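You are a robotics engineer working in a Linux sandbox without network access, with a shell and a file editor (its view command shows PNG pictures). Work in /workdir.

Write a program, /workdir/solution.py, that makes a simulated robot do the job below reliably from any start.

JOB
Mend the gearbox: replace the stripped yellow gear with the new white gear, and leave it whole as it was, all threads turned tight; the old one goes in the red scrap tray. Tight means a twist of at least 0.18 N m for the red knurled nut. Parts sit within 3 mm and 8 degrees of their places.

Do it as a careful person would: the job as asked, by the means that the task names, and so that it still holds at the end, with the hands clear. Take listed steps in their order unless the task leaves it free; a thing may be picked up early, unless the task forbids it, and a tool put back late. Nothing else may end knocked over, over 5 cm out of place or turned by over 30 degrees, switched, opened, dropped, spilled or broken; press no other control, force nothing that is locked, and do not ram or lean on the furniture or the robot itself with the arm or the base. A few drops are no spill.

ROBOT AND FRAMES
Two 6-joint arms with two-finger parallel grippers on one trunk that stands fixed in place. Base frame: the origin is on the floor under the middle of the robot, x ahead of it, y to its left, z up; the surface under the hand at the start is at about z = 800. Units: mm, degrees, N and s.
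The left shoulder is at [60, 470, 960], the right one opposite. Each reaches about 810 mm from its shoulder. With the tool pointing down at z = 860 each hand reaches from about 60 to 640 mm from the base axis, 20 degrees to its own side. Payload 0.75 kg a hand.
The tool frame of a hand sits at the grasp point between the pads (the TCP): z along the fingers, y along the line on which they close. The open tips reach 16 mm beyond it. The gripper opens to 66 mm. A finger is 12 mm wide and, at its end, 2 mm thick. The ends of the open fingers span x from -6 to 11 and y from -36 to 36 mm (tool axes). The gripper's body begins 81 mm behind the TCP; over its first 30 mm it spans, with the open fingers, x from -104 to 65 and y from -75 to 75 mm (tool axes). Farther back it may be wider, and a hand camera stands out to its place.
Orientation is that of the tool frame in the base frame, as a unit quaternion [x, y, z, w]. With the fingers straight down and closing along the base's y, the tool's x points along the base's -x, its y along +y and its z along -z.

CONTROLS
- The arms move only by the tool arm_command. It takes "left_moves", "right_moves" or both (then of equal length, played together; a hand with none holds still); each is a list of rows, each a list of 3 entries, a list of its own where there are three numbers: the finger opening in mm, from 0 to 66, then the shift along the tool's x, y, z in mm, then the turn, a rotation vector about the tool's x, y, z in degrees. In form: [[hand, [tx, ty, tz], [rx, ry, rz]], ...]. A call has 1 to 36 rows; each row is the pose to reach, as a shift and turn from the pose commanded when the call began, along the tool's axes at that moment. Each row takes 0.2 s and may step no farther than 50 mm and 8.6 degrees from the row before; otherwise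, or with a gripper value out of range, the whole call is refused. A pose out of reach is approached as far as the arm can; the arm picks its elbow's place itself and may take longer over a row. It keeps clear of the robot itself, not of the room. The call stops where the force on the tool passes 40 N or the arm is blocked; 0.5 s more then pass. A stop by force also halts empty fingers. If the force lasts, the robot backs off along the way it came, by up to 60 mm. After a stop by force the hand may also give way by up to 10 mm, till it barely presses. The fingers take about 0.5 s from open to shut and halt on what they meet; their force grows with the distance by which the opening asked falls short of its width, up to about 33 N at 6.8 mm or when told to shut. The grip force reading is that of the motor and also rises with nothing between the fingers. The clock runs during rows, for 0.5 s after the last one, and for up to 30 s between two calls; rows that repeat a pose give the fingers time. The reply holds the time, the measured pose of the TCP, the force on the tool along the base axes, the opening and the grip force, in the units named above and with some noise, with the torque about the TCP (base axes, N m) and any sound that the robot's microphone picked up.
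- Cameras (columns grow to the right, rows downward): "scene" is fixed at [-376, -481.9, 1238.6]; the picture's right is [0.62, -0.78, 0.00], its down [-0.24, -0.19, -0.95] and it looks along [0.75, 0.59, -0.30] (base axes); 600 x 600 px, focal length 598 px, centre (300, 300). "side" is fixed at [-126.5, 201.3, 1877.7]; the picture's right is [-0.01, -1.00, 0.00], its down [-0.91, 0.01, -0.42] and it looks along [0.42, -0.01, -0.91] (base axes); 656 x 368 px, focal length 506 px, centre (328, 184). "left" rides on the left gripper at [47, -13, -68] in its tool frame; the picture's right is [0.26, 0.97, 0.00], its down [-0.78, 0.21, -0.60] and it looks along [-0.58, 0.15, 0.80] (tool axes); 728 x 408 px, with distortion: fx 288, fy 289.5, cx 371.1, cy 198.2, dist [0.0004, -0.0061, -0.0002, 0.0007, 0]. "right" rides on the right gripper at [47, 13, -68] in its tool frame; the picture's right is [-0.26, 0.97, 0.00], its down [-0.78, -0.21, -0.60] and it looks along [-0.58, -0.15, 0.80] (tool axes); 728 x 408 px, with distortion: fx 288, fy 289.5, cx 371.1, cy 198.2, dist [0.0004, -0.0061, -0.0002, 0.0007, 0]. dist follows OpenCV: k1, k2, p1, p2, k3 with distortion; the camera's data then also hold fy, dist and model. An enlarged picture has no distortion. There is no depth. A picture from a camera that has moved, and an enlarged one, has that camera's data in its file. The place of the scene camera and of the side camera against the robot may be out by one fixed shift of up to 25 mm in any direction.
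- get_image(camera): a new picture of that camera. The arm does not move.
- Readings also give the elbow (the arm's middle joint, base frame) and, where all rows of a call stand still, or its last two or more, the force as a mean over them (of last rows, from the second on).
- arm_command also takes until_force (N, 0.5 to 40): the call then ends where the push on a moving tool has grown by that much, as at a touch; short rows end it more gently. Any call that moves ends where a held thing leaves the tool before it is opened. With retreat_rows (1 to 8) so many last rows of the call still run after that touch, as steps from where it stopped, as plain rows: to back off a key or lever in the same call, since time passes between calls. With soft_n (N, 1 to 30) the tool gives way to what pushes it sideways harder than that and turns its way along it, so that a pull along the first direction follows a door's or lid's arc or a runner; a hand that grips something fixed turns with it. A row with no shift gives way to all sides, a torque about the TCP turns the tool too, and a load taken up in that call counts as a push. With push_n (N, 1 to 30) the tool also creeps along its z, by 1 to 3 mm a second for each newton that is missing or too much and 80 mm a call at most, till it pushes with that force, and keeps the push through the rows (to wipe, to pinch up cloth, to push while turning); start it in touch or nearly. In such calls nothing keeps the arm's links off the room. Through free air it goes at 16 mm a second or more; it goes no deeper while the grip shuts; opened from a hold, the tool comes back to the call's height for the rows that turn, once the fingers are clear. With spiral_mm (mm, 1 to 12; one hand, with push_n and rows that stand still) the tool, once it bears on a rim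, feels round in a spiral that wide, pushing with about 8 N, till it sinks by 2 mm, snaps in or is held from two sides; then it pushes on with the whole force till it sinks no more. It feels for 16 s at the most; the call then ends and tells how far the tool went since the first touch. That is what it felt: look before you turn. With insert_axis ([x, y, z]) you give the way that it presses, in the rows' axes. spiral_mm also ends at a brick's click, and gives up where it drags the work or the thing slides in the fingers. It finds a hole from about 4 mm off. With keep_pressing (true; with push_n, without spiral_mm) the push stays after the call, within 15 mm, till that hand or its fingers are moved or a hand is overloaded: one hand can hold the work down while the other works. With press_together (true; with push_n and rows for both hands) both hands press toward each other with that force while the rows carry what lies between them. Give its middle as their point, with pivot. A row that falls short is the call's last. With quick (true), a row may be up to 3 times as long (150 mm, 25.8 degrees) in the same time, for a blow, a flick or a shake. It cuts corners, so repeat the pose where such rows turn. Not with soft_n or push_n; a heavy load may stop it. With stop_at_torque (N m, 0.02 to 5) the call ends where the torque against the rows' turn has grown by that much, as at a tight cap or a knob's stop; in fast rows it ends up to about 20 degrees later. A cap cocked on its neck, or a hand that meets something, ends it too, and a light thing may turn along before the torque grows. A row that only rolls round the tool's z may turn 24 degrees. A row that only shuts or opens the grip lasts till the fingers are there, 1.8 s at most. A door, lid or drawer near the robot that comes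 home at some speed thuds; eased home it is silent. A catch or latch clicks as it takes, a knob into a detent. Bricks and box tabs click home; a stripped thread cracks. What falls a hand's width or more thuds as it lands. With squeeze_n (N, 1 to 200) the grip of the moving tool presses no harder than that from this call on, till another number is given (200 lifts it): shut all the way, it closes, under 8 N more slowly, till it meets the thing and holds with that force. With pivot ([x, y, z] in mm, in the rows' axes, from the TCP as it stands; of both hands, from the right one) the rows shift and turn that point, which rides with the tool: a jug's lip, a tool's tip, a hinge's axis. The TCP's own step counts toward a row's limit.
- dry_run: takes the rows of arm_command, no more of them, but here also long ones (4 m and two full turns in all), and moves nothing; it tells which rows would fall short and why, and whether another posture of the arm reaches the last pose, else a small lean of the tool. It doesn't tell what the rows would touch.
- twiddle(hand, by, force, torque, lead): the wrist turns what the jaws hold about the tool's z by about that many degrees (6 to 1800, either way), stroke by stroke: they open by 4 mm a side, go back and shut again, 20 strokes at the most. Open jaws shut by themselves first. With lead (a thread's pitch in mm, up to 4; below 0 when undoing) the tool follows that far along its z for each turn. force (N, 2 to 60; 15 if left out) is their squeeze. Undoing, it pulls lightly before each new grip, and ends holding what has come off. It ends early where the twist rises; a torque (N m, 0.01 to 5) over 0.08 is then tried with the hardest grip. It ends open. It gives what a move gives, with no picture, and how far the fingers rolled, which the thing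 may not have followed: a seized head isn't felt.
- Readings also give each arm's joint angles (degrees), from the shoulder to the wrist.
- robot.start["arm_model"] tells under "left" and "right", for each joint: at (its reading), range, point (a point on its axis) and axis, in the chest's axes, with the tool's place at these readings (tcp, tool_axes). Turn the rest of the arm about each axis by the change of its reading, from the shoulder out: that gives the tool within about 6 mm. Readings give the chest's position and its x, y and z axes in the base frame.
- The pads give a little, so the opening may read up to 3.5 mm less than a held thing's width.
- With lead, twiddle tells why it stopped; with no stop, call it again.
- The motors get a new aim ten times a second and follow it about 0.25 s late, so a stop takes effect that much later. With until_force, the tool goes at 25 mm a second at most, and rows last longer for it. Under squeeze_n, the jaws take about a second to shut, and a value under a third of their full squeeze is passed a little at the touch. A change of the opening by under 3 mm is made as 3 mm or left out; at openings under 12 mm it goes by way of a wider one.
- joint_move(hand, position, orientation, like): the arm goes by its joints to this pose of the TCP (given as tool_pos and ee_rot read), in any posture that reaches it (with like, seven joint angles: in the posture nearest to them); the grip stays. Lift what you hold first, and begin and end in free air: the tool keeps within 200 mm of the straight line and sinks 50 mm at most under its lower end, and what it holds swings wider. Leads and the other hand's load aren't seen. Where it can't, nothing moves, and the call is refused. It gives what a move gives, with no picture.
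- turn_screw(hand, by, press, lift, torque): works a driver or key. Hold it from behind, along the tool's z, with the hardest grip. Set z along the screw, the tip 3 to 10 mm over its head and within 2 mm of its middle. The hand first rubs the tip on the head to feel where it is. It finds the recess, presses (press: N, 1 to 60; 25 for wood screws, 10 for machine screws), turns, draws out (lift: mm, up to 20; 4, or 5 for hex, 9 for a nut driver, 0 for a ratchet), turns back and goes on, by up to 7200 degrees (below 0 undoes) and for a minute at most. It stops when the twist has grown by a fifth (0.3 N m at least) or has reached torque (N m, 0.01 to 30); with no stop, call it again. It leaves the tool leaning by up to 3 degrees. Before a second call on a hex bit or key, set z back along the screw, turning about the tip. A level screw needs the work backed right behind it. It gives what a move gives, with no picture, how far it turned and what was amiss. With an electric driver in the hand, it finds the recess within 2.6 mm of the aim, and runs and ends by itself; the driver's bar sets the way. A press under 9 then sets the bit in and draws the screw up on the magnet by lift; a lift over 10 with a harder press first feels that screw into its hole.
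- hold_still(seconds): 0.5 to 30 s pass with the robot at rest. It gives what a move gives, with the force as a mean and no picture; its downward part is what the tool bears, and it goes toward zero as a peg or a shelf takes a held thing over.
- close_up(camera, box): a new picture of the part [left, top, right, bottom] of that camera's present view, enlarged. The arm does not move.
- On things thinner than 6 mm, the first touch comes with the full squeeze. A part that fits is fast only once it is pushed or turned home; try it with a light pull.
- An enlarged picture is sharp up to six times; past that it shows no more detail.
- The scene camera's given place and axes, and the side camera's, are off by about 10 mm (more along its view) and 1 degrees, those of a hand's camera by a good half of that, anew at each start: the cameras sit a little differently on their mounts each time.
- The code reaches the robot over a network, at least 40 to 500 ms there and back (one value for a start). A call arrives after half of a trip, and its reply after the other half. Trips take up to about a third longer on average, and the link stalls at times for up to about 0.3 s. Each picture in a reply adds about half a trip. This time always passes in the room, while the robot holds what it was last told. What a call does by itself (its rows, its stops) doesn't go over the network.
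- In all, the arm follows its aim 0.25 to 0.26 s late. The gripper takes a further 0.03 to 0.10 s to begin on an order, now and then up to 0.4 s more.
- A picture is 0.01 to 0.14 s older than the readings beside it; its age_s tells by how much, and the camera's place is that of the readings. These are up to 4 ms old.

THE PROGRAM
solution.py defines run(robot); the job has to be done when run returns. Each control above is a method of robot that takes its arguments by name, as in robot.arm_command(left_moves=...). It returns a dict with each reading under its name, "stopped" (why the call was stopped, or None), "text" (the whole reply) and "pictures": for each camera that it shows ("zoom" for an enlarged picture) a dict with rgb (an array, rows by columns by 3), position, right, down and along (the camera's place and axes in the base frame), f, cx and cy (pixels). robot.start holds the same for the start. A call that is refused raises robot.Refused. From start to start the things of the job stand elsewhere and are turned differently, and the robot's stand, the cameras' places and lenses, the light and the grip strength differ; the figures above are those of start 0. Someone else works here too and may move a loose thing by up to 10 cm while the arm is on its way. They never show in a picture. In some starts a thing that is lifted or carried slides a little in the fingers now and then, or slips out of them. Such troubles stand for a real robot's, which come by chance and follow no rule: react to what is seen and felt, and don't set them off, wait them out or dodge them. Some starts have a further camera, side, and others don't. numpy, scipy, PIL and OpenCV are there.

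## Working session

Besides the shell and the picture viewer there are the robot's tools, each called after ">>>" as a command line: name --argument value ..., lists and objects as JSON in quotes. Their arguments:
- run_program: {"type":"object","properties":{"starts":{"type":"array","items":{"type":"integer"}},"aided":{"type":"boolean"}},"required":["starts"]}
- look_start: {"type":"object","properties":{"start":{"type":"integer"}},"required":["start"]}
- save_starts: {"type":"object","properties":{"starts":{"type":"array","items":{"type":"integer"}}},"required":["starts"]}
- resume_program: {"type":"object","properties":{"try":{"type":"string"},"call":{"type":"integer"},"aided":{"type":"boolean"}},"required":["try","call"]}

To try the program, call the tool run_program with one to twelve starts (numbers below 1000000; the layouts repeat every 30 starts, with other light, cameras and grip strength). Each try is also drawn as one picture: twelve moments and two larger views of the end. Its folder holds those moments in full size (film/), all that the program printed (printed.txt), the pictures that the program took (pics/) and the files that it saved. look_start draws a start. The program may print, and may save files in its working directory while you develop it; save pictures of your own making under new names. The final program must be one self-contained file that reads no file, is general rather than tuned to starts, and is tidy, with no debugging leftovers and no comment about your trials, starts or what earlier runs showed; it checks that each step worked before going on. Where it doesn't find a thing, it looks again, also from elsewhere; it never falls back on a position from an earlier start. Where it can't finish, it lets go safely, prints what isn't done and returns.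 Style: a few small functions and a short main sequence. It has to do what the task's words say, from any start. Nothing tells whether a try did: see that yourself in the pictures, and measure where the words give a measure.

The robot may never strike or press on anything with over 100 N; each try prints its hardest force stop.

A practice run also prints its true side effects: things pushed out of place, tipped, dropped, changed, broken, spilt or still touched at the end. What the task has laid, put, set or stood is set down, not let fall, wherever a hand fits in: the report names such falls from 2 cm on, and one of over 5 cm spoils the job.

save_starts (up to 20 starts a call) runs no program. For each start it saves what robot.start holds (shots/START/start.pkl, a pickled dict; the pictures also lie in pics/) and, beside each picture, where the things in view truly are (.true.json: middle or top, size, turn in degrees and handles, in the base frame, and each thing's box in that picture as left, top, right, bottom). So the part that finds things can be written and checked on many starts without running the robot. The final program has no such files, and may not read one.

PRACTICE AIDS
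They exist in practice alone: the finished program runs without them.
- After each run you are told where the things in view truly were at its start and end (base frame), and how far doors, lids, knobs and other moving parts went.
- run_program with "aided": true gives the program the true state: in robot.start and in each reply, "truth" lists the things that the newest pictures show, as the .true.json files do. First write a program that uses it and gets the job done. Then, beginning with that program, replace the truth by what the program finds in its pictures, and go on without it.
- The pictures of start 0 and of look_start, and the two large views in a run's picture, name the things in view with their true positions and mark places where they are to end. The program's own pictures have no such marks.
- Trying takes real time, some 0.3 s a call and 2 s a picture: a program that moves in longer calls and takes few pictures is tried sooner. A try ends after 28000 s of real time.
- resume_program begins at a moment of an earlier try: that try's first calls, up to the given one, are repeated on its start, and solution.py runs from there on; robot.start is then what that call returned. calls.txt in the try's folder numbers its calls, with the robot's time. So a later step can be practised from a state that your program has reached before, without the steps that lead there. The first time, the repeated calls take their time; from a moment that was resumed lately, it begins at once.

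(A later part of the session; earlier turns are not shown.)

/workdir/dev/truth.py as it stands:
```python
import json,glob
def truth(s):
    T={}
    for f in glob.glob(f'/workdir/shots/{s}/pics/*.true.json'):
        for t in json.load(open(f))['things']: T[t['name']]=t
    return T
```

```bash
cd /workdir && cat src/z_debug.py && cat dev/replay.py dev/new.py dev/d3.py dev/sub.py; ls runs | tail -5; nproc
```

```text
# ---------------------------------------------------------------- DEBUG (dev builds only)
import pickle, time, traceback
np.set_printoptions(suppress=True, precision=1, linewidth=220)
TRUE_NAMES = {'housing':'gearbox housing','tray':'red scrap tray','white':'white gear','blue':'blue gear','black':'black gear','yellow':'stripped yellow gear','bar':'bridge bar','nut':'red knurled nut'}
DBG = {'calls': [], 'truth': {}, 'depth': 0, 'bench': None, 'hook': None}
def P(m): return '(%.1f %.1f %.1f y%.1f t%.1f)' % (*m[:3, 3], yaw_of(m), min(tilt_of(m), 180 - tilt_of(m)))
def log(*a): print('%3d' % len(DBG['calls']), ' ' * DBG['depth'], *a)
def true_of(name):
    t = DBG['truth'].get(TRUE_NAMES.get(name))
    return '' if not t else 'T(%d %d %d y%d t%d @%d)' % (*t['centre'][:2], t['foot_top_z'][0], t['yaw'], t['tilt'], t['call'])
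class Recorder:
    def __init__(self, robot):
        self.robot, self.start, self.Refused = robot, robot.start, robot.Refused
    def __getattr__(self, name):
        def call(**kw):
            r = getattr(self.robot, name)(**kw)
            DBG['calls'].append((name, kw, {**r, 'pictures': {c: {k: v for k, v in p.items() if k != 'rgb'} for c, p in (r.get('pictures') or {}).items()}}))
            DBG['last'] = r
            for t in r.get('truth') or []: DBG['truth'][t['name']] = {**t, 'call': len(DBG['calls'])}
            if r.get('stopped'): log('STOPPED', str(r['stopped'])[:150])
            return r
        return call
def traced(owner, name, before=None, after=None):
    f = owner[name] if isinstance(owner, dict) else getattr(owner, name)
    def g(*a, **k):
        if before: log(name, before(*a, **k)); DBG['depth'] += 1
        try: r = f(*a, **k)
        except Missing as e:
            if before: log('MISSING', e.name, [x.lineno for x in traceback.extract_tb(e.__traceback__) if x.name != 'g'])
            raise
        finally: DBG['depth'] -= bool(before)
        if after: log(name, '->', after(r, *a, **k))
        return r
    owner.__setitem__(name, g) if isinstance(owner, dict) else setattr(owner, name, g)
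G = globals()
def name_of(shape): return next((n for n, k in KINDS.items() if k.shape is shape and n not in ('black', 'yellow')), 'box')
def _found(r, views, shape, places, *a, **k):
    if DBG['hook']: DBG['hook'](views, shape, r)
    return '%s %.2f %s d%s' % (name_of(shape), r[0], P(r[1]), gap_between(places[len(places) // 2], r[1])[:3])
def force(arm):
    r = next(c[2] for c in DBG['calls'][::-1] if c[0] == 'arm_command')
    return 'F%s M%.2f w%.1f' % (np.array(r[arm.side + '_wrist_force']), arm.twist, arm.width)
traced(G, 'find', after=_found)
_spots = colour_spots
def colour_spots(views, kind, z, near=None, radius=0):
    r = _spots(views, kind, z, near, radius)
    if radius != 600: log('spots', kind.colour, *['%.2f%s' % (s, np.int32([*m[:2, 3], yaw_of(m)])) for s, m in r])
    return r
traced(G, 'candidates', after=lambda r, b, name, v: name + ' ' + ' '.join('%.2f%s' % (s, np.int32([*m[:2, 3], yaw_of(m)])) for s, m in r[:5]))
traced(G, 'hunt', lambda b, name, *a: name, lambda r, b, name, *a: P(b.place(name)) + true_of(name))
traced(G, 'survey', after=lambda r, b: 'board %s ends %s' % (P(b.board), b.ends) + ''.join(' %s %s%s' % (n, P(m), true_of(n)) for n, m in b.loose.items()))
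traced(G, 'take', lambda b, arm, name, tool: '%s %s tool %s %s' % (name, arm.side, P(tool), true_of(name)), lambda r, b, arm, name, tool: force(arm))
traced(G, 'reach_round', after=lambda r, b, arm, name, tool: 'part %s tool %s %s' % (P(b.place(name)), P(arm.tool), true_of(name)))
traced(G, 'set_down', lambda b, arm, goal: '%s %s %s' % (arm.load, goal.what, P(goal.place)))
traced(G, 'slip_on', lambda b, arm, goal: arm.load)
traced(G, 'check_mounted', after=lambda r, b, arm, name, tool: '%s %s %s %s' % (name, r, true_of(name), true_of('housing')))
traced(G, 'feel_onto', lambda arm, seat, tip: DBG.update(seat=seat) or 'off %s' % gap_between(seat, arm.tool @ arm.held), lambda r, *a: DBG.update(seat=None) or r)
traced(Arm, 'level', after=lambda r, arm, h: '%s lean %s rise %.1f' % (arm.side, arm.lean, arm.rise))
traced(Arm, 'release', after=lambda r, arm: P(r))
_move, _roll, _look = Arm.move, Arm.roll, Arm.look
def move(arm, goal, step=25.0, free=True):
    q0 = arm.q.copy(); p = arm.path_to(goal, step); r = _move(arm, goal, step, free); e = gap_between(arm.tool, goal)
    DBG.setdefault('moves', []).append((arm.side, q0, p[-2], p[-1], arm.q.copy(), arm.droop.copy(), len(p), free, e))
    if DBG.get('seat') is not None: log('touch', gap_between(DBG['seat'], arm.tool @ arm.held), force(arm))
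    elif not free or norm(e[:3]) > 10: log('move err', -e, force(arm), 'slack %.0f' % arm.slack(goal))
    return r
def roll(arm, angle, step=23.0, **o):
    r = _roll(arm, angle, step, **o)
    if arm.opening == 0: log('roll %.0f j5 %.1f' % (angle, arm.q[5]), P(arm.tool), force(arm))
    return r
def look(arm, *a):
    h = arm.held; r = _look(arm, *a)
    if arm.load: log('held', arm.load, P(arm.held), 'change', gap_between(h, arm.held))
    return r
Arm.move, Arm.roll, Arm.look = move, roll, look
_run = run
def run(robot):
    t0 = time.time()
    try: _run(Recorder(robot))
    finally:
        print('calls', len(DBG['calls']), 'pictures', sum(c[0] != 'arm_command' for c in DBG['calls']), 'real %.0f s' % (time.time() - t0), 'cpu %.0f' % time.process_time())
        if not DBG['hook']: pickle.dump(({k: v for k, v in robot.start.items() if k != 'pictures'}, DBG['calls'], DBG.get('moves')), open('record.pkl', 'wb'))
"""replay.py RUN START [calls to draw...] : re-run the current src on a recorded run"""
from new import *
import new
def open_run(run,start):
    d=glob.glob(f'/workdir/runs/{int(run):03d}_start{start}')[0]
    st,calls,moves=pickle.load(open(d+'/record.pkl','rb'))
    fs=[f for f in sorted(glob.glob(d+'/pics/*.png'),key=lambda f:int(os.path.basename(f).split('_')[0])) if '/000_' not in f]
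    ps=[p for c in calls for p in c[2]['pictures'].values()]; assert len(fs)==len(ps),(len(fs),len(ps))
    for f,p in zip(fs,ps): p['file']=f
    return d,st,calls,moves
class Fake:
    class Refused(Exception): pass
    def __init__(s,run,start,upto=9999):
        s.d,s.start,s.calls,_=open_run(run,start); s.k=0; s.upto=upto
    def __getattr__(s,name):
        def call(**kw):
            if s.k>=min(len(s.calls),s.upto) or s.calls[s.k][0]!=name: raise EOFError('diverged at %d'%s.k)
            r=s.calls[s.k][2]; s.k+=1
            for c,p in r['pictures'].items():
                p['rgb']=cv2.imread(p['file'])[...,::-1].copy()
            return r
        return call
def overlay(view,shape,place,s=1):
    im=(view.shot.picture['rgb'] if hasattr(view,'shot') else np.uint8(view.rgb))[...,::-1].copy(); im[view.clear==0]=im[view.clear==0]*.6+40
    im=cv2.resize(im,None,fx=s,fy=s,interpolation=cv2.INTER_CUBIC)
    p,px,n=view.edges(shape,place)
    if len(p):
        g,st=view.match(px,n,1.5)
        for u,gg,ss in zip(px,g,st): cv2.circle(im,tuple(np.round(((u+.5)*s-.5)*8).astype(int).tolist()),7,(0,255,0) if abs(gg)<1 and ss>.065 else (255,0,255),-1,cv2.LINE_AA,3)
    return im
def replay(run,start,hook=None,upto=9999,quiet=False):
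    G=dict()
    for f in sorted(glob.glob('/workdir/src/*.py')): exec(compile(open(f).read(),f,'exec'),G)
    fake=Fake(run,start,upto); G['DBG']['hook']=lambda *a:hook and hook(fake.k,G,*a)
    if quiet: G['print']=lambda *a,**k:None
    try: G['run'](fake)
    except EOFError as e: print(e)
    return G
if __name__=='__main__':
    want=[int(a) for a in sys.argv[3:]]; ims=[]
    def hook(k,G,views,shape,r):
        if k in want:
            for v in views:
                im=overlay(v,shape,r[1]); cv2.putText(im,'%d %.2f'%(k,r[0]),(5,400),0,.6,(0,255,255),2); ims.append(im)
    replay(sys.argv[1],sys.argv[2],hook,max(want) if want else 9999,quiet=bool(want))
    if ims: mont(ims,2)
import sys,json,pickle,glob,os,time
sys.path.insert(0,'/workdir/dev')
from mont import mont
from truth import truth
for _f in sorted(glob.glob('/workdir/src/[a-y]_*.py')): exec(compile(open(_f).read(),_f,'exec'))
np.set_printoptions(suppress=True,linewidth=200,precision=2)
NAMES={'housing':'gearbox housing','tray':'red scrap tray','white':'white gear','blue':'blue gear','black':'black gear','yellow':'stripped yellow gear','bar':'bridge bar','nut':'red knurled nut','board':'plywood work board'}
PAL={'wood':(90,170,220),'mat':(60,130,0),'grey':(230,230,230),'slate':(160,120,70),'blue':(255,40,0),'yellow':(0,255,255),'red':(0,0,255)}
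def paint(plan):
    im=np.zeros(plan['wood'].shape+(3,),np.uint8)
    for k in list(PAL)[::-1]: im[plan[k]]=PAL[k]
    return im[::-1,::-1].copy()
def cam_pose(p): return from_axes([p[k] for k in ('right','down','along')],p['position'])
# plan-only test on all layouts
from new import *
class R: pass
for s in map(int,sys.argv[1:]) if sys.argv[1:] else range(30):
    r=R(); r.start=pickle.load(open(f'/workdir/shots/{s}/start.pkl','rb')); T=truth(s); b=Bench(r); t0=time.time()
    f=lambda n:flat(*T[NAMES[n]]['centre'][:2],809,T[NAMES[n]]['yaw'])
    b.board=f('board'); b.ends=[-325,600]; b.loose={n:f(n) for n in ('housing','tray','white')}; o='%2d'%s
    try:
      for name,what in (('nut','ground'),('bar','ground'),('blue','ground'),('yellow','tray'),('white','seat'),('blue','seat'),('bar','seat'),('nut','seat')):
        for k in range(3):
            goal,ob=goal_of(b,name,what),b.obstacles(name); st=ways_to_start(b,name,ob)
            if route(b,name,st,goal.place,ob)[0]==np.inf: goal=ground_goal(b,name,goal.place)
            c,tool,arm=route(b,name,st,goal.place,ob)
            o+=' |%s%s %s%.0f l%.0f'%(name[:3],'(%d,%d)'%tuple(goal.place[:2,3]) if goal.what=='ground' else '',arm.side[0].upper(),c,tilt_of(tool@DOWN))
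            b.mounted.pop(name,None); b.loose.pop(name,None)
            if goal.what=='seat': b.mounted[name]=KINDS[name].seat
            else: b.loose[name]=goal.place
            if goal.what==what: break
    except Stuck as e: o+=' STUCK %s'%e
    print(o,'%.0fs'%(time.time()-t0),flush=True)
def sub(f,a,b):
    f='/workdir/src/'+f; s=open(f).read(); assert s.count(a)>=1,(f,a); open(f,'w').write(s.replace(a,b))
def between(f,a,b,new):
    f='/workdir/src/'+f; s=open(f).read(); i=s.index(a); j=s.index(b,i) if b else len(s); open(f,'w').write(s[:i]+new+s[j:])
017_start0
018_start0
018_start20
019_start0
019_start20
2
```

```bash
cd /workdir && ls runs/019_start0 && wc runs/019_start0/printed.txt && head -c 14000 runs/019_start0/printed.txt
```

```text
calls.txt
film
film.png
pics
printed.txt
record.pkl
solution.py
  681 10177 54357 runs/019_start0/printed.txt
  9  find -> box 0.98 (252.9 172.5 1063.8 y165.1 t9.8) d[ 3.9  0.6 -8.5]
  9  spots wood 0.90[368   2  90]
  9  candidates -> housing 0.61[378 -72  77] 0.40[380 -74  80]
 12  spots slate 0.54[390 -72  82]
 12  find -> box 0.93 (390.3 -71.4 809.6 y-101.2 t0.6) d[0.3 0.6 0.6]
 12  level -> left lean [0.3 0.5 0. ] rise -0.1
 21  find -> box 0.98 (252.0 -170.9 1070.4 y-164.5 t10.2) d[ 2.2 -0.5 -1.5]
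 21  spots wood 0.61[368   2  89]
 21  candidates -> housing 0.68[400 -56  80] 0.62[376 -66  75] 0.46[398 -68  82] 0.45[408 -76  72] 0.39[380 -68  80]
 24  spots slate 0.55[400 -70  77]
 24  find -> box 0.81 (399.1 -69.8 809.4 y-102.4 t1.7) d[-0.9  0.2  0.4]
 24  level -> right lean [1.5 0.8 0. ] rise -0.5
 24  spots wood 0.86[374   4  89]
 24  candidates -> tray 1.25[ 394 -238   88] 1.20[ 398 -234   92] 1.14[ 392 -240   88] 0.60[ 394 -226   80] 0.54[ 382 -226    0]
 24  candidates -> white 1.30[310 198   0] 1.30[312 198   0] 1.23[322 200   0] 0.81[462 -64   0] 0.78[450 -72   0]
 24  survey -> board (374.0 4.0 809.0 y90.0 t0.0) ends [-635, 325] housing (393.1 -68.3 809.0 y-102.4 t0.0)T(392 -71 809 y-102 t0 @24) tray (394.0 -238.0 809.0 y88.0 t0.0)T(390 -239 809 y-90 t0 @24) white (310.0 198.0 809.0 y0.0 t0.0)T(316 196 809 y83 t0 @24)
done: find the parts
 27  find -> box 0.95 (393.1 -68.3 809.1 y-101.9 t0.4) d[-0.1 -0.   0.1]
 27  level -> right lean [1.9 0.9 0. ] rise -0.6
 28  find -> nut 0.90 (392.4 -68.1 890.0 y-100.1 t0.3) d[0.1 0.  0. ]
 28  check_mounted -> nut [ 0.1  0.   0.  -0.3  0.1 -0. ] T(392 -71 890 y-102 t0 @28) T(392 -71 809 y-102 t0 @28)
 35  roll -280 j5 -139.1 (392.5 -67.5 911.1 y10.6 t0.2) F[5.  6.3 3.8] M0.10 w25.2
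 39  roll -280 j5 -139.2 (390.8 -67.7 911.8 y10.8 t0.2) F[2.4 2.6 4.7] M0.13 w25.7
 43  roll -280 j5 -139.6 (391.9 -67.6 911.8 y11.1 t0.3) F[-0.2  0.3  0.7] M0.08 w25.9
 47  roll -280 j5 -139.5 (392.4 -67.7 912.3 y11.0 t0.4) F[2.2 4.7 4.5] M0.08 w25.2
 51  roll -280 j5 -139.3 (392.0 -67.6 911.6 y10.8 t0.2) F[-2.3 -1.8 -0.9] M0.07 w25.4
 55  roll -280 j5 -139.1 (393.3 -67.4 913.6 y10.5 t0.4) F[0.2 1.2 0.5] M0.12 w25.4
 59  roll -280 j5 -139.6 (391.6 -67.7 912.7 y11.1 t0.2) F[-0.7 -0.7  2. ] M0.06 w25.9
 63  roll -280 j5 -139.5 (392.2 -67.9 913.3 y10.9 t0.4) F[-4.4 -4.9  0.5] M-0.00 w25.2
 67  roll -280 j5 -139.4 (391.9 -67.5 913.4 y10.8 t0.3) F[0.9 1.4 2.4] M0.05 w25.4
 71  roll -280 j5 -139.7 (392.3 -67.4 912.7 y11.1 t0.4) F[-2.3 -1.3  0.4] M0.03 w25.9
 75  find -> box 0.87 (392.5 -67.7 809.1 y-101.7 t0.7) d[0.3 0.3 0.1]
 75  level -> right lean [1.2 0.7 0. ] rise -0.7
 76  find -> nut 0.89 (393.7 -68.1 895.9 y-107.5 t0.6) d[-0.4  0.2  5.9]
 76  check_mounted -> nut [-0.4  0.2  5.9 -0.3 -0.6  0. ] T(393 -71 896 y161 t0 @76) T(392 -71 809 y-102 t0 @76)
done: undo the nut
 76  take nut right tool (394.1 -68.3 915.4 y-101.7 t0.0) T(393 -71 896 y161 t0 @76)
 77   find -> box 0.89 (393.9 -68.6 808.4 y-101.7 t0.1) d[-0.2 -0.3 -0.6]
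 77   level -> right lean [1.1 0.6 0. ] rise -0.1
 79   reach_round -> part (394.1 -68.5 895.9 y-101.7 t0.0) tool (395.2 -68.2 915.5 y-101.6 t0.1) T(393 -71 896 y161 t0 @79)
 81   move err [-0.5  0.8 -0.7  0.1  0.1 -0. ] F[ 4.6  6.4 -0.1] M0.02 w25.4 slack 55
 81  take -> F[ 4.6  6.4 -0.1] M0.02 w25.4
 81  set_down nut ground (314.0 -361.0 800.0 y-90.0 t0.0)
 85   find -> nut 0.92 (306.8 -366.9 920.9 y-113.6 t1.3) d[-1.   1.3  0.6]
 85   held nut (1.0 -0.2 18.7 y0.2 t0.7) change [-0.6  1.5 -0.6  0.4  0.  -0. ]
 87   move err [ 1.5  2.1  3.7  0.3 -0.1  0.2] F[-1.4 -0.4  9.7] M0.04 w25.4 slack 321
 88   release -> (315.1 -358.2 799.5 y-119.7 t0.5)
 90   spots red 1.26[ 316 -360    0]
 91   find -> nut 0.84 (315.4 -360.1 801.3 y-114.1 t0.5) d[-0.6 -0.1  1.4]
done: put the nut aside
 91  take bar right tool (394.7 -65.6 898.0 y-101.7 t0.0) T(393 -71 881 y-102 t0 @91)
 94   find -> box 0.87 (393.3 -69.1 809.4 y-102.0 t0.5) d[-0.8 -0.6  0.4]
 94   level -> right lean [1.6 0.6 0. ] rise -0.5
 97   reach_round -> part (392.4 -68.5 881.0 y-102.0 t0.0) tool (393.5 -65.1 896.7 y-102.1 t0.3) T(393 -71 881 y-102 t0 @97)
 99   move err [ 1.   0.9 -3.8 -0.2  0.  -0.2] F[ 6.4  6.7 -0.6] M0.02 w21.6 slack 54
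 99  take -> F[ 6.4  6.7 -0.6] M0.02 w21.6
 99  set_down bar ground (434.0 -406.0 800.0 y-90.0 t0.0)
102   find -> bar 0.91 (452.3 -415.0 921.2 y-89.9 t1.7) d[0.1 1.  0.6]
102   held bar (3.5 -0.3 15.1 y-0.2 t1.9) change [-1.  -0.1 -0.6  1.7 -0.  -0.2]
105   move err [ 1.4  2.   4.6  0.  -0.2  0.1] F[-6.2 -2.6 10. ] M-0.07 w21.6 slack 214
106   release -> (431.2 -403.8 800.9 y-89.9 t0.5)
108   spots grey 0.94[ 436 -402   91]
108   find -> bar 0.90 (435.0 -405.2 801.4 y-90.0 t1.1) d[-1.  -3.2  1.1]
done: put the bar aside
108  take blue right tool (386.8 -94.9 878.5 y-102.0 t0.0) T(387 -100 862 y-102 t0 @108)
111   find -> box 0.85 (392.1 -69.0 809.1 y-101.7 t0.2) d[-0.3 -0.5  0.1]
111   level -> right lean [1.7 0.4 0. ] rise -0.7
113   reach_round -> part (386.2 -97.9 862.0 y-101.7 t0.0) tool (387.2 -94.7 878.1 y-101.7 t0.1) T(387 -100 862 y-102 t0 @113)
115   move err [ 1.1  0.7 -1.3 -0.2 -0.1  0. ] F[ 2.2  2.9 -1.5] M0.01 w43.4 slack 80
115  take -> F[ 2.2  2.9 -1.5] M0.01 w43.4
115  set_down blue ground (314.0 29.0 809.0 y-90.0 t0.0)
119   find -> blue 0.87 (322.1 24.6 925.7 y-25.1 t0.5) d[-0.8  0.6 -0.7]
119   held blue (2.7 -0.2 17.2 y0.1 t0.4) change [-1.  -0.1  0.7  0.4  0.1 -0. ]
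121   move err [ 1.7  0.9  3.7  0.  -0.4  0. ] F[ -5.7 -10.5   0.5] M0.05 w43.4 slack 39
122   release -> (316.1 31.6 809.4 y-30.0 t0.6)
124   spots blue 1.18[318  30   0]
125   find -> blue 0.89 (316.5 30.1 808.9 y-25.3 t0.5) d[-1.5  0.1 -0.8]
done: put the blue gear aside
125  take yellow right tool (392.9 -65.6 869.5 y-101.7 t0.0) T(393 -71 853 y-102 t0 @125)
128   find -> box 0.87 (393.1 -67.3 808.4 y-101.9 t0.3) d[ 0.9  1.3 -0.6]
128   level -> right lean [1.9 0.7 0. ] rise -0.1
130   reach_round -> part (392.3 -67.4 853.0 y-101.9 t0.0) tool (393.4 -64.4 870.6 y-101.9 t0.1) T(393 -71 853 y-102 t0 @130)
132   move err [ 0.3 -0.1 -1.4  0.1  0.1 -0.3] F[ 3.   3.  -1.1] M0.05 w43.4 slack 55
132  take -> F[ 3.   3.  -1.1] M0.05 w43.4
132  set_down yellow tray (394.0 -238.0 813.0 y88.0 t0.0)
136   find -> white 0.78 (390.5 -246.8 922.0 y-77.0 t1.0) d[-0.6  0.5 -0.1]
136   held yellow (3.1 -0.1 17.7 y0.1 t0.3) change [-0.5  0.6  0.1  0.  -0.2 -0. ]
138   move err [ 0.9  0.2  3.8  0.2 -0.2 -0.1] F[-1.1 -0.8  3.7] M-0.11 w43.4 slack 190
139   release -> (395.8 -237.2 812.8 y-92.1 t0.5)
141   spots yellow 0.95[ 396 -238    0]
142   find -> white 0.77 (395.3 -238.2 812.9 y-77.3 t0.2) d[-0.7 -0.2 -0.1]
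done: scrap the yellow gear
142  take white left tool (314.9 193.1 823.8 y135.0 t20.0) T(316 196 809 y83 t0 @142)
147   spots grey 1.28[314 196   0] 0.66[232 192   0] 0.49[224 102   0]
148   find -> white 0.92 (314.3 196.3 808.9 y8.9 t0.7) d[ 0.3  0.3 -0.1]
150   spots grey 1.24[358 110   0] 0.66[234 104   0]
151   find -> white 0.93 (359.6 108.2 807.6 y5.7 t0.8) d[ 1.6 -1.8 -1.4]
151   MISSING None [953, 945]
151  take white right tool (358.7 107.3 824.4 y-135.0 t20.0) T(359 108 809 y80 t0 @151)
156   spots grey 0.95[358 114   0]
157   find -> white 0.95 (355.8 113.2 810.9 y3.9 t0.5) d[-2.2 -0.8  3.3]
159   spots grey 1.29[354 112   0]
160   find -> white 0.88 (355.1 113.2 811.4 y4.5 t0.5) d[1.1 1.2 0.5]
165   reach_round -> part (355.1 113.2 811.4 y0.0 t0.0) tool (353.9 113.5 829.8 y-135.1 t20.3) T(359 108 809 y80 t0 @165)
167   move err [-0.5 -1.  -5.  -0.5  0.2  0.1] F[ 1.2  2.3 -2.8] M-0.06 w43.2 slack 10
167  take -> F[ 1.2  2.3 -2.8] M-0.06 w43.2
167  slip_on white
171   find -> white 0.75 (386.9 -78.8 920.6 y37.8 t0.6) d[-0.2  1.2  2. ]
171   held white (5.8 -0.1 17.5 y-133.1 t20.1) change [-1.8  0.4 -1.5 -0.1 -0.4  0. ]
171   find -> box 0.91 (390.2 -68.0 809.2 y-101.7 t0.5) d[-2.1 -0.6  0.2]
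171   level -> right lean [1.7 0.2 0. ] rise -0.4
175   feel_onto off [ 0.7  0.2  4.4  0.1  0.  -0.1]
176    touch [-0.3  0.5 -0.9  0.1  0.1 -0.1] F[-0.1 -0.1  3.3] M0.04 w43.2
177    touch [-0.1  0.1 -1.   0.2 -0.   0.1] F[-1.3 -1.2 -1.4] M0.01 w43.2
178    touch [-1.  -0.8 -6.2 -0.1  0.3  0.1] F[-2.  -0.9 -2.2] M0.07 w43.2
178   feel_onto -> True
179   move err [-0.1  0.4  2.5  0.  -0.1  0.2] F[-3.1 -3.5  0.6] M-0.05 w43.2 slack 132
180   release -> (391.7 -65.7 853.1 y33.3 t0.6)
183   find -> box 0.83 (391.7 -67.0 808.1 y-101.5 t0.3) d[ 0.3  0.5 -0.9]
183   level -> right lean [1.7 0.5 0. ] rise 0.6
184   find -> white 0.76 (391.4 -68.2 853.1 y-82.0 t0.2) d[ 0.1 -0.7  0.1]
184   check_mounted -> white [ 0.1 -0.7  0.1  0.2 -0.1 -0. ] T(393 -71 853 y113 t0 @184) T(392 -71 809 y-102 t0 @184)
done: fit the white gear
184  take blue right tool (315.0 32.7 825.4 y-60.0 t0.0) T(318 26 809 y-30 t0 @184)
186   spots blue 1.23[318  30   0]
187   find -> blue 0.81 (317.4 29.3 809.9 y-25.8 t0.5) d[-0.6 -0.7  1. ]
189   spots blue 1.21[316  30   0]
190   find -> blue 0.85 (316.5 30.2 809.9 y-25.2 t0.4) d[ 0.5  0.2 -0. ]
192   reach_round -> part (316.5 30.2 809.9 y-30.0 t0.0) tool (315.9 32.5 826.5 y-60.1 t0.1) T(318 26 809 y-30 t0 @192)
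194   move err [ 0.4 -0.4 -4.2 -0.5  0.1  0.1] F[ 0.7  0.5 -1.9] M-0.04 w43.4 slack 32
194  take -> F[ 0.7  0.5 -1.9] M-0.04 w43.4
194  slip_on blue
198   find -> blue 0.84 (382.3 -105.3 922.7 y-66.8 t0.3) d[0.4 0.8 0.2]
198   held blue (2.4 -0.2 16.6 y-30.2 t0.4) change [-0.8 -0.2 -0.2  0.2  0.1 -0. ]
198   find -> box 0.80 (393.0 -68.0 810.3 y-101.6 t0.2) d[ 1.7 -0.5  1.3]
198   level -> right lean [1.6 0.7 0. ] rise -0.5
200   feel_onto off [-0.4  0.9  3.9 -0.1  0.1  0. ]
201    touch [-1.   0.5 -5.1  0.1  0.1  0.1] F[ 2.4  1.5 -2.9] M0.02 w43.4
201   feel_onto -> True
202   move err [-0.5  0.2  3.   0.1 -0.1  0. ] F[-3.4 -4.7 -1.4] M-0.05 w43.4 slack 94
203   release -> (385.8 -96.6 861.9 y-71.6 t0.5)
206   find -> box 0.80 (393.2 -68.3 809.0 y-101.8 t0.3) d[ 0.4  0.2 -0. ]
206   level -> right lean [1.9 0.7 0. ] rise -0.6
207   find -> blue 0.79 (386.4 -97.5 861.3 y-97.0 t0.2) d[-0.2 -0.4 -0.7]
207   check_mounted -> blue [-0.2 -0.4 -0.7 -0.1 -0.2  0. ] T(386 -100 862 y-72 t0 @207) T(392 -71 809 y-102 t0 @207)
done: refit the blue gear
207  take bar right tool (435.0 -402.2 818.4 y-90.0 t0.0) T(435 -404 800 y-91 t0 @207)
209   spots grey 0.91[ 436 -406   88]
209   find -> bar 0.89 (435.9 -407.2 803.9 y-90.4 t1.8) d[-0.1 -1.2  2.5]
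211   spots grey 0.91[ 434 -406   88]
211   find -> bar 0.90 (435.1 -404.7 801.0 y-90.0 t1.3) d[ 1.1  1.3 -2.9]
214   reach_round -> part (435.1 -404.7 801.0 y-90.0 t0.0) tool (434.4 -400.7 817.7 y-89.8 t0.3) T(435 -404 800 y-91 t0 @214)
216   move err [ 0.7  1.7  0.9  0.3 -0.3  0.2] F[ 2.   0.5 -0.8] M-0.02 w21.6 slack 212
216  take -> F[ 2.   0.5 -0.8] M-0.02 w21.6
216  slip_on bar
219   find -> bar 0.95 (413.8 -81.0 921.3 y-102.1 t2.2) d[ 0.1  1.2 -1.1]
219   held bar (3.4 -0.2 18.1 y0.1 t1.7) change [-1.2  0.2  1.1  1.5 -0.2  0.2]
219   find -> box 0.72 (393.5 -69.6 813.3 y-102.1 t0.2) d[ 0.7 -1.8  4.3]
219   level -> right lean [2.  0.9 0. ] rise -5.0
222   feel_onto off [ 0.7 -0.7  4.7 -0.1 -0.1 -0. ]
223    touch [ 0.4 -1.5 -3.5 -0.4  0.1 -0.1] F[-3.7 -4.8 -2.7] M0.03 w21.6
223   feel_onto -> True
223   feel_onto off [ 0.4 -1.5  6.  -0.4  0.1 -0.1]
224    touch [ 2.5  1.   5.5  0.5 -0.5 -0.1] F[2.6 2.9 8.2] M0.05 w21.6
225    touch [ 2.6  1.   5.6  0.9 -0.9 -0.2] F[1.2 2.  5.3] M-0.02 w21.6
226    touch [ 2.5  0.5  5.8  0.9 -1.  -0.2] F[5.8 6.4 6.4] M-0.04 w21.6
227    touch [ 1.4 -0.4  5.5  0.8 -1.  -0.4] F[-3.2 -2.   0.7] M0.05 w21.6
228    touch [ 1.2 -0.4  5.5  0.9 -1.  -0.4] F[7.  5.7 7.3] M-0.01 w21.6
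229    touch [-0.  -2.   5.5  0.5 -0.7 -0.4] F[-3.1 -5.1  1.3] M-0.06 w21.6
230    touch [ 0.9  0.   5.4  0.5 -0.7 -0.4] F[ 0.  -1.8  5.6] M0.01 w21.6
231    touch [ 0.7 -0.1  5.4  0.9 -1.  -0.4] F[2.6 1.7 3.7] M-0.00 w21.6
232    touch [-2.1  1.1 -1.6 -0.1 -0.2 -0. ] F[2.2 4.2 0.2] M0.02 w21.6
233    touch [-2.   1.3 -3.8  0.1 -0.2 -0. ] F[5.6 7.3 0. ] M0.05 w21.6
233   feel_onto -> True
234   move err [ 0.4  0.5 -0.2 -0.1  0.1 -0. ] F[-2.  -1.7 -0.9] M0.02 w21.6 slack 60
235   release -> (392.7 -68.2 877.8 y-102.1 t0.0)
238   find -> box 0.86 (391.9 -68.2 804.3 y-102.1 t0.4) d[-1.1  1.5 -4.7]
238   level -> right lean [1.6 0.8 0. ] rise -0.3
238   find -> bar 0.91 (392.5 -69.5 882.9 y-102.2 t1.3) d[-0.2 -0.8  1.9]
238   check_mounted -> bar [-0.2 -0.8  1.9 -1.2 -0.4 -0.2] T(393 -71 881 y-102 t0 @238) T(392 -71 809 y-102 t0 @238)
238   MISSING None [1029]
238  take bar right tool (393.3 -65.8 899.9 y-102.1 t0.0) T(393 -71 881 y-102 t0 @238)
239   find -> box 0.83 (392.4 -70.4 808.4 y-102.0 t0.6) d[-0.3 -1.6 -0.6]
239   level -> right lean [2.  0.3 0. ] rise 0.3
245   reach_round -> part (392.5 -68.9 882.9 y-102.1 t0.0) tool (392.2 -67.0 898.5 y-102.2 t0.4) T(393 -71 881 y-102 t0 @245)
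247   move err [-0.1 -0.6  0.1 -0.1 -0.1  0. ] F[ 0.7  0.8 -1.4] M0.03 w21.4 slack 55
247  take -> F[ 0.7  0.8 -1.4] M0.03 w21.4
247  slip_on bar
250   find -> bar 0.94 (412.4 -84.9 921.2 y-102.3 t1.6) d[-0.2  0.6 -0.4]
250   held bar (1.1 -0.2 16.2 y-0.1 t2.0) change [-0.6  0.4  0.4  1.7 -0.4  0.1]
250   find -> box 0.84 (393.4 -68.6 813.2 y-102.0 t0.2) d[0.9 0.2 4.2]
250   level -> right lean [1.8 0.2 0. ] rise -3.8
252   feel_onto off [-0.1 -0.2  2.4 -0.3  0.2  0.1]
253    touch [-1.4 -0.  -6.6 -0.   0.2 -0.1] F[ 0.3  0.1 -0.8] M0.01 w21.4
253   feel_onto -> True
253   feel_onto off [-1.4 -0.   2.9 -0.   0.2 -0.1]
254    touch [-0.9  1.1 -6.5  0.1  0.1 -0. ] F[ 5.3  7.2 -1.3] M0.02 w21.4
254   feel_onto -> True
255   move err [-0.8 -0.2  0.5  0.  -0.   0. ] F[-2.9 -4.2 -1.7] M0.06 w21.4 slack 56
256   release -> (392.9 -67.9 878.6 y-102.0 t0.2)
259   find -> box 0.93 (393.0 -67.6 806.2 y-101.8 t0.4) d[-0.8  1.2 -2.8]
259   level -> right lean [1.6 0.5 0. ] rise -1.0
259   find -> bar 0.94 (392.7 -69.0 882.4 y-102.0 t1.3) d[-0.2 -0.6  1.4]
259   check_mounted -> bar [-0.2 -0.6  1.4 -1.  -0.8 -0.2] T(393 -71 881 y-102 t0 @259) T(392 -71 809 y-102 t0 @259)
done: refit the bar
259  take nut right tool (315.4 -360.1 820.8 y-119.7 t0.0) T(315 -360 800 y138 t0 @259)
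261   spots red 1.2
```

```bash
cd /workdir && timeout 500 python3 dev/replay.py 19 0 211 219 238 2>&1 | tail -3; tail -c +14000 runs/019_start0/printed.txt | head -c 6000
```

```text
diverged at 238
26[ 316 -362    0] 0.74[ 350 -276    0] 0.61[ 400 -276    0]
262   find -> nut 0.78 (316.5 -361.7 801.6 y-114.7 t0.3) d[0.5 0.3 0.3]
264   spots red 1.22[ 314 -360    0] 0.73[ 348 -274    0] 0.61[ 394 -274    0]
265   find -> nut 0.80 (315.1 -359.7 800.3 y-114.2 t0.0) d[ 1.1  0.3 -1.3]
267   reach_round -> part (315.1 -359.7 800.3 y-119.7 t0.0) tool (314.7 -359.6 819.5 y-119.6 t0.2) T(315 -360 800 y138 t0 @267)
269   move err [ 1.7  0.7  3.1  0.2 -0.4 -0. ] F[0.1 0.1 0.7] M0.04 w25.2 slack 311
269  take -> F[0.1 0.1 0.7] M0.04 w25.2
269  slip_on nut
273   find -> nut 0.97 (396.7 -80.1 915.0 y-96.5 t0.9) d[ 1.   1.8 -1.3]
273   held nut (-1.1 -0.1 20.5 y0.1 t0.2) change [-2.  -0.6  1.3  0.1 -0.4  0. ]
273   find -> box 0.95 (392.8 -69.4 808.6 y-101.9 t0.6) d[-0.  -1.  -0.4]
273   level -> right lean [2.1 0.2 0. ] rise -0.7
277   feel_onto off [ 0.2  0.2  4.5  0.  -0.   0. ]
278    touch [ 0.8  0.4 -0.4  0.2 -0.2  0.1] F[4.  5.8 1.3] M0.02 w25.2
279    touch [-0.3  0.6 -3.   0.2 -0.   0.1] F[ 1.9  3.2 -2.2] M-0.00 w25.2
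279   feel_onto -> True
280   move err [-0.2  0.2  2.7  0.1 -0.2  0. ] F[0.5 2.5 0.9] M0.11 w25.2 slack 59
281   release -> (392.0 -67.6 896.0 y-101.9 t0.2)
284   find -> box 0.81 (392.0 -68.5 809.0 y-101.9 t0.4) d[-0.5 -0.4  0. ]
284   level -> right lean [ 1.8 -0.1  0. ] rise -0.7
285   find -> nut 0.89 (392.5 -67.7 896.2 y-96.4 t0.7) d[-0.4  0.7  6.2]
285   check_mounted -> nut [-0.4  0.7  6.2  0.4 -0.5 -0. ] T(392 -71 896 y157 t0 @285) T(392 -71 809 y-102 t0 @285)
done: put the nut on
286  find -> box 0.85 (392.8 -68.6 808.9 y-101.9 t0.1) d[-0.1 -0.1 -0.1]
286  level -> right lean [ 1.8 -0.1  0. ] rise -0.6
287  find -> nut 0.90 (392.4 -67.7 896.2 y-96.4 t0.8) d[-0.4  0.7  6.2]
287  check_mounted -> nut [-0.4  0.7  6.2  0.5 -0.6 -0. ] T(392 -71 896 y157 t0 @287) T(392 -71 809 y-102 t0 @287)
296  roll 280 j5 139.5 (391.7 -67.0 910.1 y91.9 t0.3) F[-3.4 -2.5  0.7] M-0.10 w25.7
300  roll 280 j5 139.5 (391.5 -66.9 910.2 y91.9 t0.4) F[ 1.6  4.  -0.4] M-0.10 w25.2
304  roll 280 j5 140.0 (391.5 -66.1 910.1 y91.5 t0.5) F[-0.1 -1.8  0.3] M-0.14 w25.2
308  roll 280 j5 139.5 (391.4 -67.3 910.1 y92.0 t0.0) F[-1.5 -2.6 -0.5] M-0.10 w25.9
312  roll 280 j5 139.6 (391.5 -67.2 910.5 y91.8 t0.3) F[ 1.7  1.6 -0.5] M-0.09 w25.4
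316  roll 280 j5 139.5 (391.4 -66.5 910.7 y91.9 t0.3) F[-1.2 -0.4  0.8] M-0.05 w25.2
320  roll 280 j5 139.7 (391.6 -67.1 910.4 y91.6 t0.4) F[4.  2.6 2. ] M-0.11 w25.7
324  STOPPED stopped in row 28 (right hand): the torque grew by the amount asked; the commanded pose is now the measured one
324  roll 280 j5 73.1 (390.2 -66.7 910.5 y158.4 t0.3) F[0.8 1.3 1.3] M0.25 w25.9
325  roll 3 j5 74.7 (390.2 -66.6 910.5 y156.8 t0.3) F[1.1 0.7 0.2] M-0.33 w25.9
326  roll 3 j5 77.5 (390.2 -66.6 910.5 y154.0 t0.2) F[-4.3 -6.5 -0.5] M-0.38 w25.9
327  roll 3 j5 80.1 (390.2 -66.6 910.5 y151.4 t0.2) F[-0.4 -1.6  0. ] M-0.42 w25.9
328  roll 3 j5 83.3 (390.2 -66.5 910.5 y148.2 t0.3) F[-0.2  0.   0.2] M-0.44 w25.9
329  roll 3 j5 86.1 (390.1 -66.4 910.5 y145.4 t0.3) F[0.4 0.6 0.7] M-0.46 w25.9
330  roll 3 j5 89.7 (389.6 -65.9 910.5 y141.8 t0.6) F[-0.7  0.1  0.7] M-0.27 w25.7
331  roll 3 j5 93.0 (389.4 -65.2 910.5 y138.7 t0.3) F[-0.9 -1.1 -0.3] M-0.23 w25.4
332  roll 3 j5 95.6 (389.2 -64.7 910.5 y135.9 t0.4) F[1.5 2.9 0.8] M-0.28 w25.2
336  STOPPED stopped in row 2 (right hand): the torque grew by the amount asked; the commanded pose is now the measured one
336  roll 280 j5 -137.4 (390.9 -67.0 910.4 y8.8 t0.3) F[1.9 3.5 0.3] M0.43 w25.2
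337  roll 3 j5 -136.6 (391.1 -66.9 910.3 y8.1 t0.3) F[4.7 6.1 2.3] M-0.39 w25.2
338  roll 3 j5 -133.9 (391.4 -66.8 910.3 y5.4 t0.3) F[4.4 4.6 1.5] M-0.51 w25.2
339  roll 3 j5 -130.8 (391.5 -66.9 910.2 y2.3 t0.3) F[4.7 4.7 1.7] M-0.52 w25.2
340  roll 3 j5 -127.9 (391.3 -67.0 910.3 y-0.7 t0.3) F[-3.6 -5.7  0.6] M-0.55 w25.2
341  roll 3 j5 -124.9 (391.7 -67.0 910.3 y-3.6 t0.3) F[4.3 2.7 1.7] M-0.55 w25.4
342  roll 3 j5 -121.7 (391.3 -67.3 910.3 y-6.9 t0.2) F[-3.4 -6.5  0.9] M-0.54 w25.4
343  roll 3 j5 -118.8 (391.8 -67.3 910.3 y-9.6 t0.1) F[4.  1.2 0.9] M-0.51 w25.7
344  roll 3 j5 -115.4 (392.3 -67.6 910.5 y-13.1 t0.1) F[3.5 1.4 0.1] M-0.42 w25.7
348  STOPPED stopped in row 2 (right hand): the torque grew by the amount asked; the commanded pose is now the measured one
348  roll 280 j5 -137.8 (391.9 -67.2 909.9 y9.2 t0.2) F[1.2 2.3 0.6] M0.30 w25.2
349  roll 3 j5 -136.3 (392.0 -67.2 909.9 y7.7 t0.2) F[ 0.5  0.1 -0.4] M-0.29 w25.2
350  roll 3 j5 -133.3 (392.0 -67.2 909.9 y4.7 t0.3) F[-1.  -1.9  0.2] M-0.37 w25.2
351  roll 3 j5 -130.5 (392.1 -67.3 909.9 y1.9 t0.3) F[-0.9 -1.8 -0.8] M-0.37 w25.2
352  roll 3 j5 -127.4 (392.1 -67.4 909.9 y-1.1 t0.2) F[-0.4 -2.1  0.1] M-0.41 w25.2
353  roll 3 j5 -124.6 (392.2 -67.4 909.9 y-4.0 t0.2) F[-0.8 -2.   0. ] M-0.46 w25.2
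354  roll 3 j5 -121.6 (392.3 -67.5 909.9 y-7.0 t0.2) F[ 0.2 -2.4  0.6] M-0.48 w25.2
355  roll 3 j5 -118.6 (392.4 -67.6 909.9 y-10.0 t0.1) F[2.1 0.8 0.2] M-0.48 w25.2
356  roll 3 j5 -115.7 (393.0 -67.9 910.0 y-12.9 t0.2) F[4.8 3.2 1.7] M-0.45 w25.2
360  STOPPED stopped in row 2 (right hand): the torque grew by the amount asked; the commanded pose is now the measured one
360  roll 280 j5 -137.8 (394.3 -66.3 909.8 y9.0 t0.7) F[ 3.   3.9 -0.7] M0.27 w24.7
361  roll 3 j5 -136.2 (394.7 -66.4 909.9 y7.4 t0.8) F[1.9 0.8 0.4] M-0.30 w24.5
362  roll 3 j5 -133.3 (395.2 -67.0 909.8 y4.5 t0.8) F[ 2.2  0.4 -0.3] M-0.31 w24.2
363  roll 3 j5 -130.3 (395.6 -67.2 909.9 y1.5 t0.8) F[ 0.1 -2.2  0.2] M-0.39 w24.0
364  roll 3 j5 -127.7 (395.3 -67.5 909.9 y-1.2 t0.7) F[-0.5 -2.5  0.7] M-0.46 w24.0
365  roll 3 j5 -124.2 (395.7 -68.0 910.0 y-4.6 t0.5) F[-3.7 -8.3 -0.5] M-0.39 w23.8
366  roll 3 j5 -121.0 (396.7 -68.9 909.8 y-7.9 t0.6) F[2.  0.6 0.5] M-0.27 w23.5
367  roll 3 j5 -117.5 (397.2 -69.3 909.7 y-11.5 t0.6) F[5.9 4.6 2.3] M-0.00 w22.8
368  roll 3 j5 -114.9 (397.7 -70.1 909.7 y-14.3 t0.5) F[-0.9 -3.1  0.8] M-0.04 w22.1
372  find -> box 0.88 (389.6 -68.9 809.2 y-102.9 t0.1) d[-3.3 -0.5  0.2]
372  level -> right lean [ 1.9 -0.1  
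```

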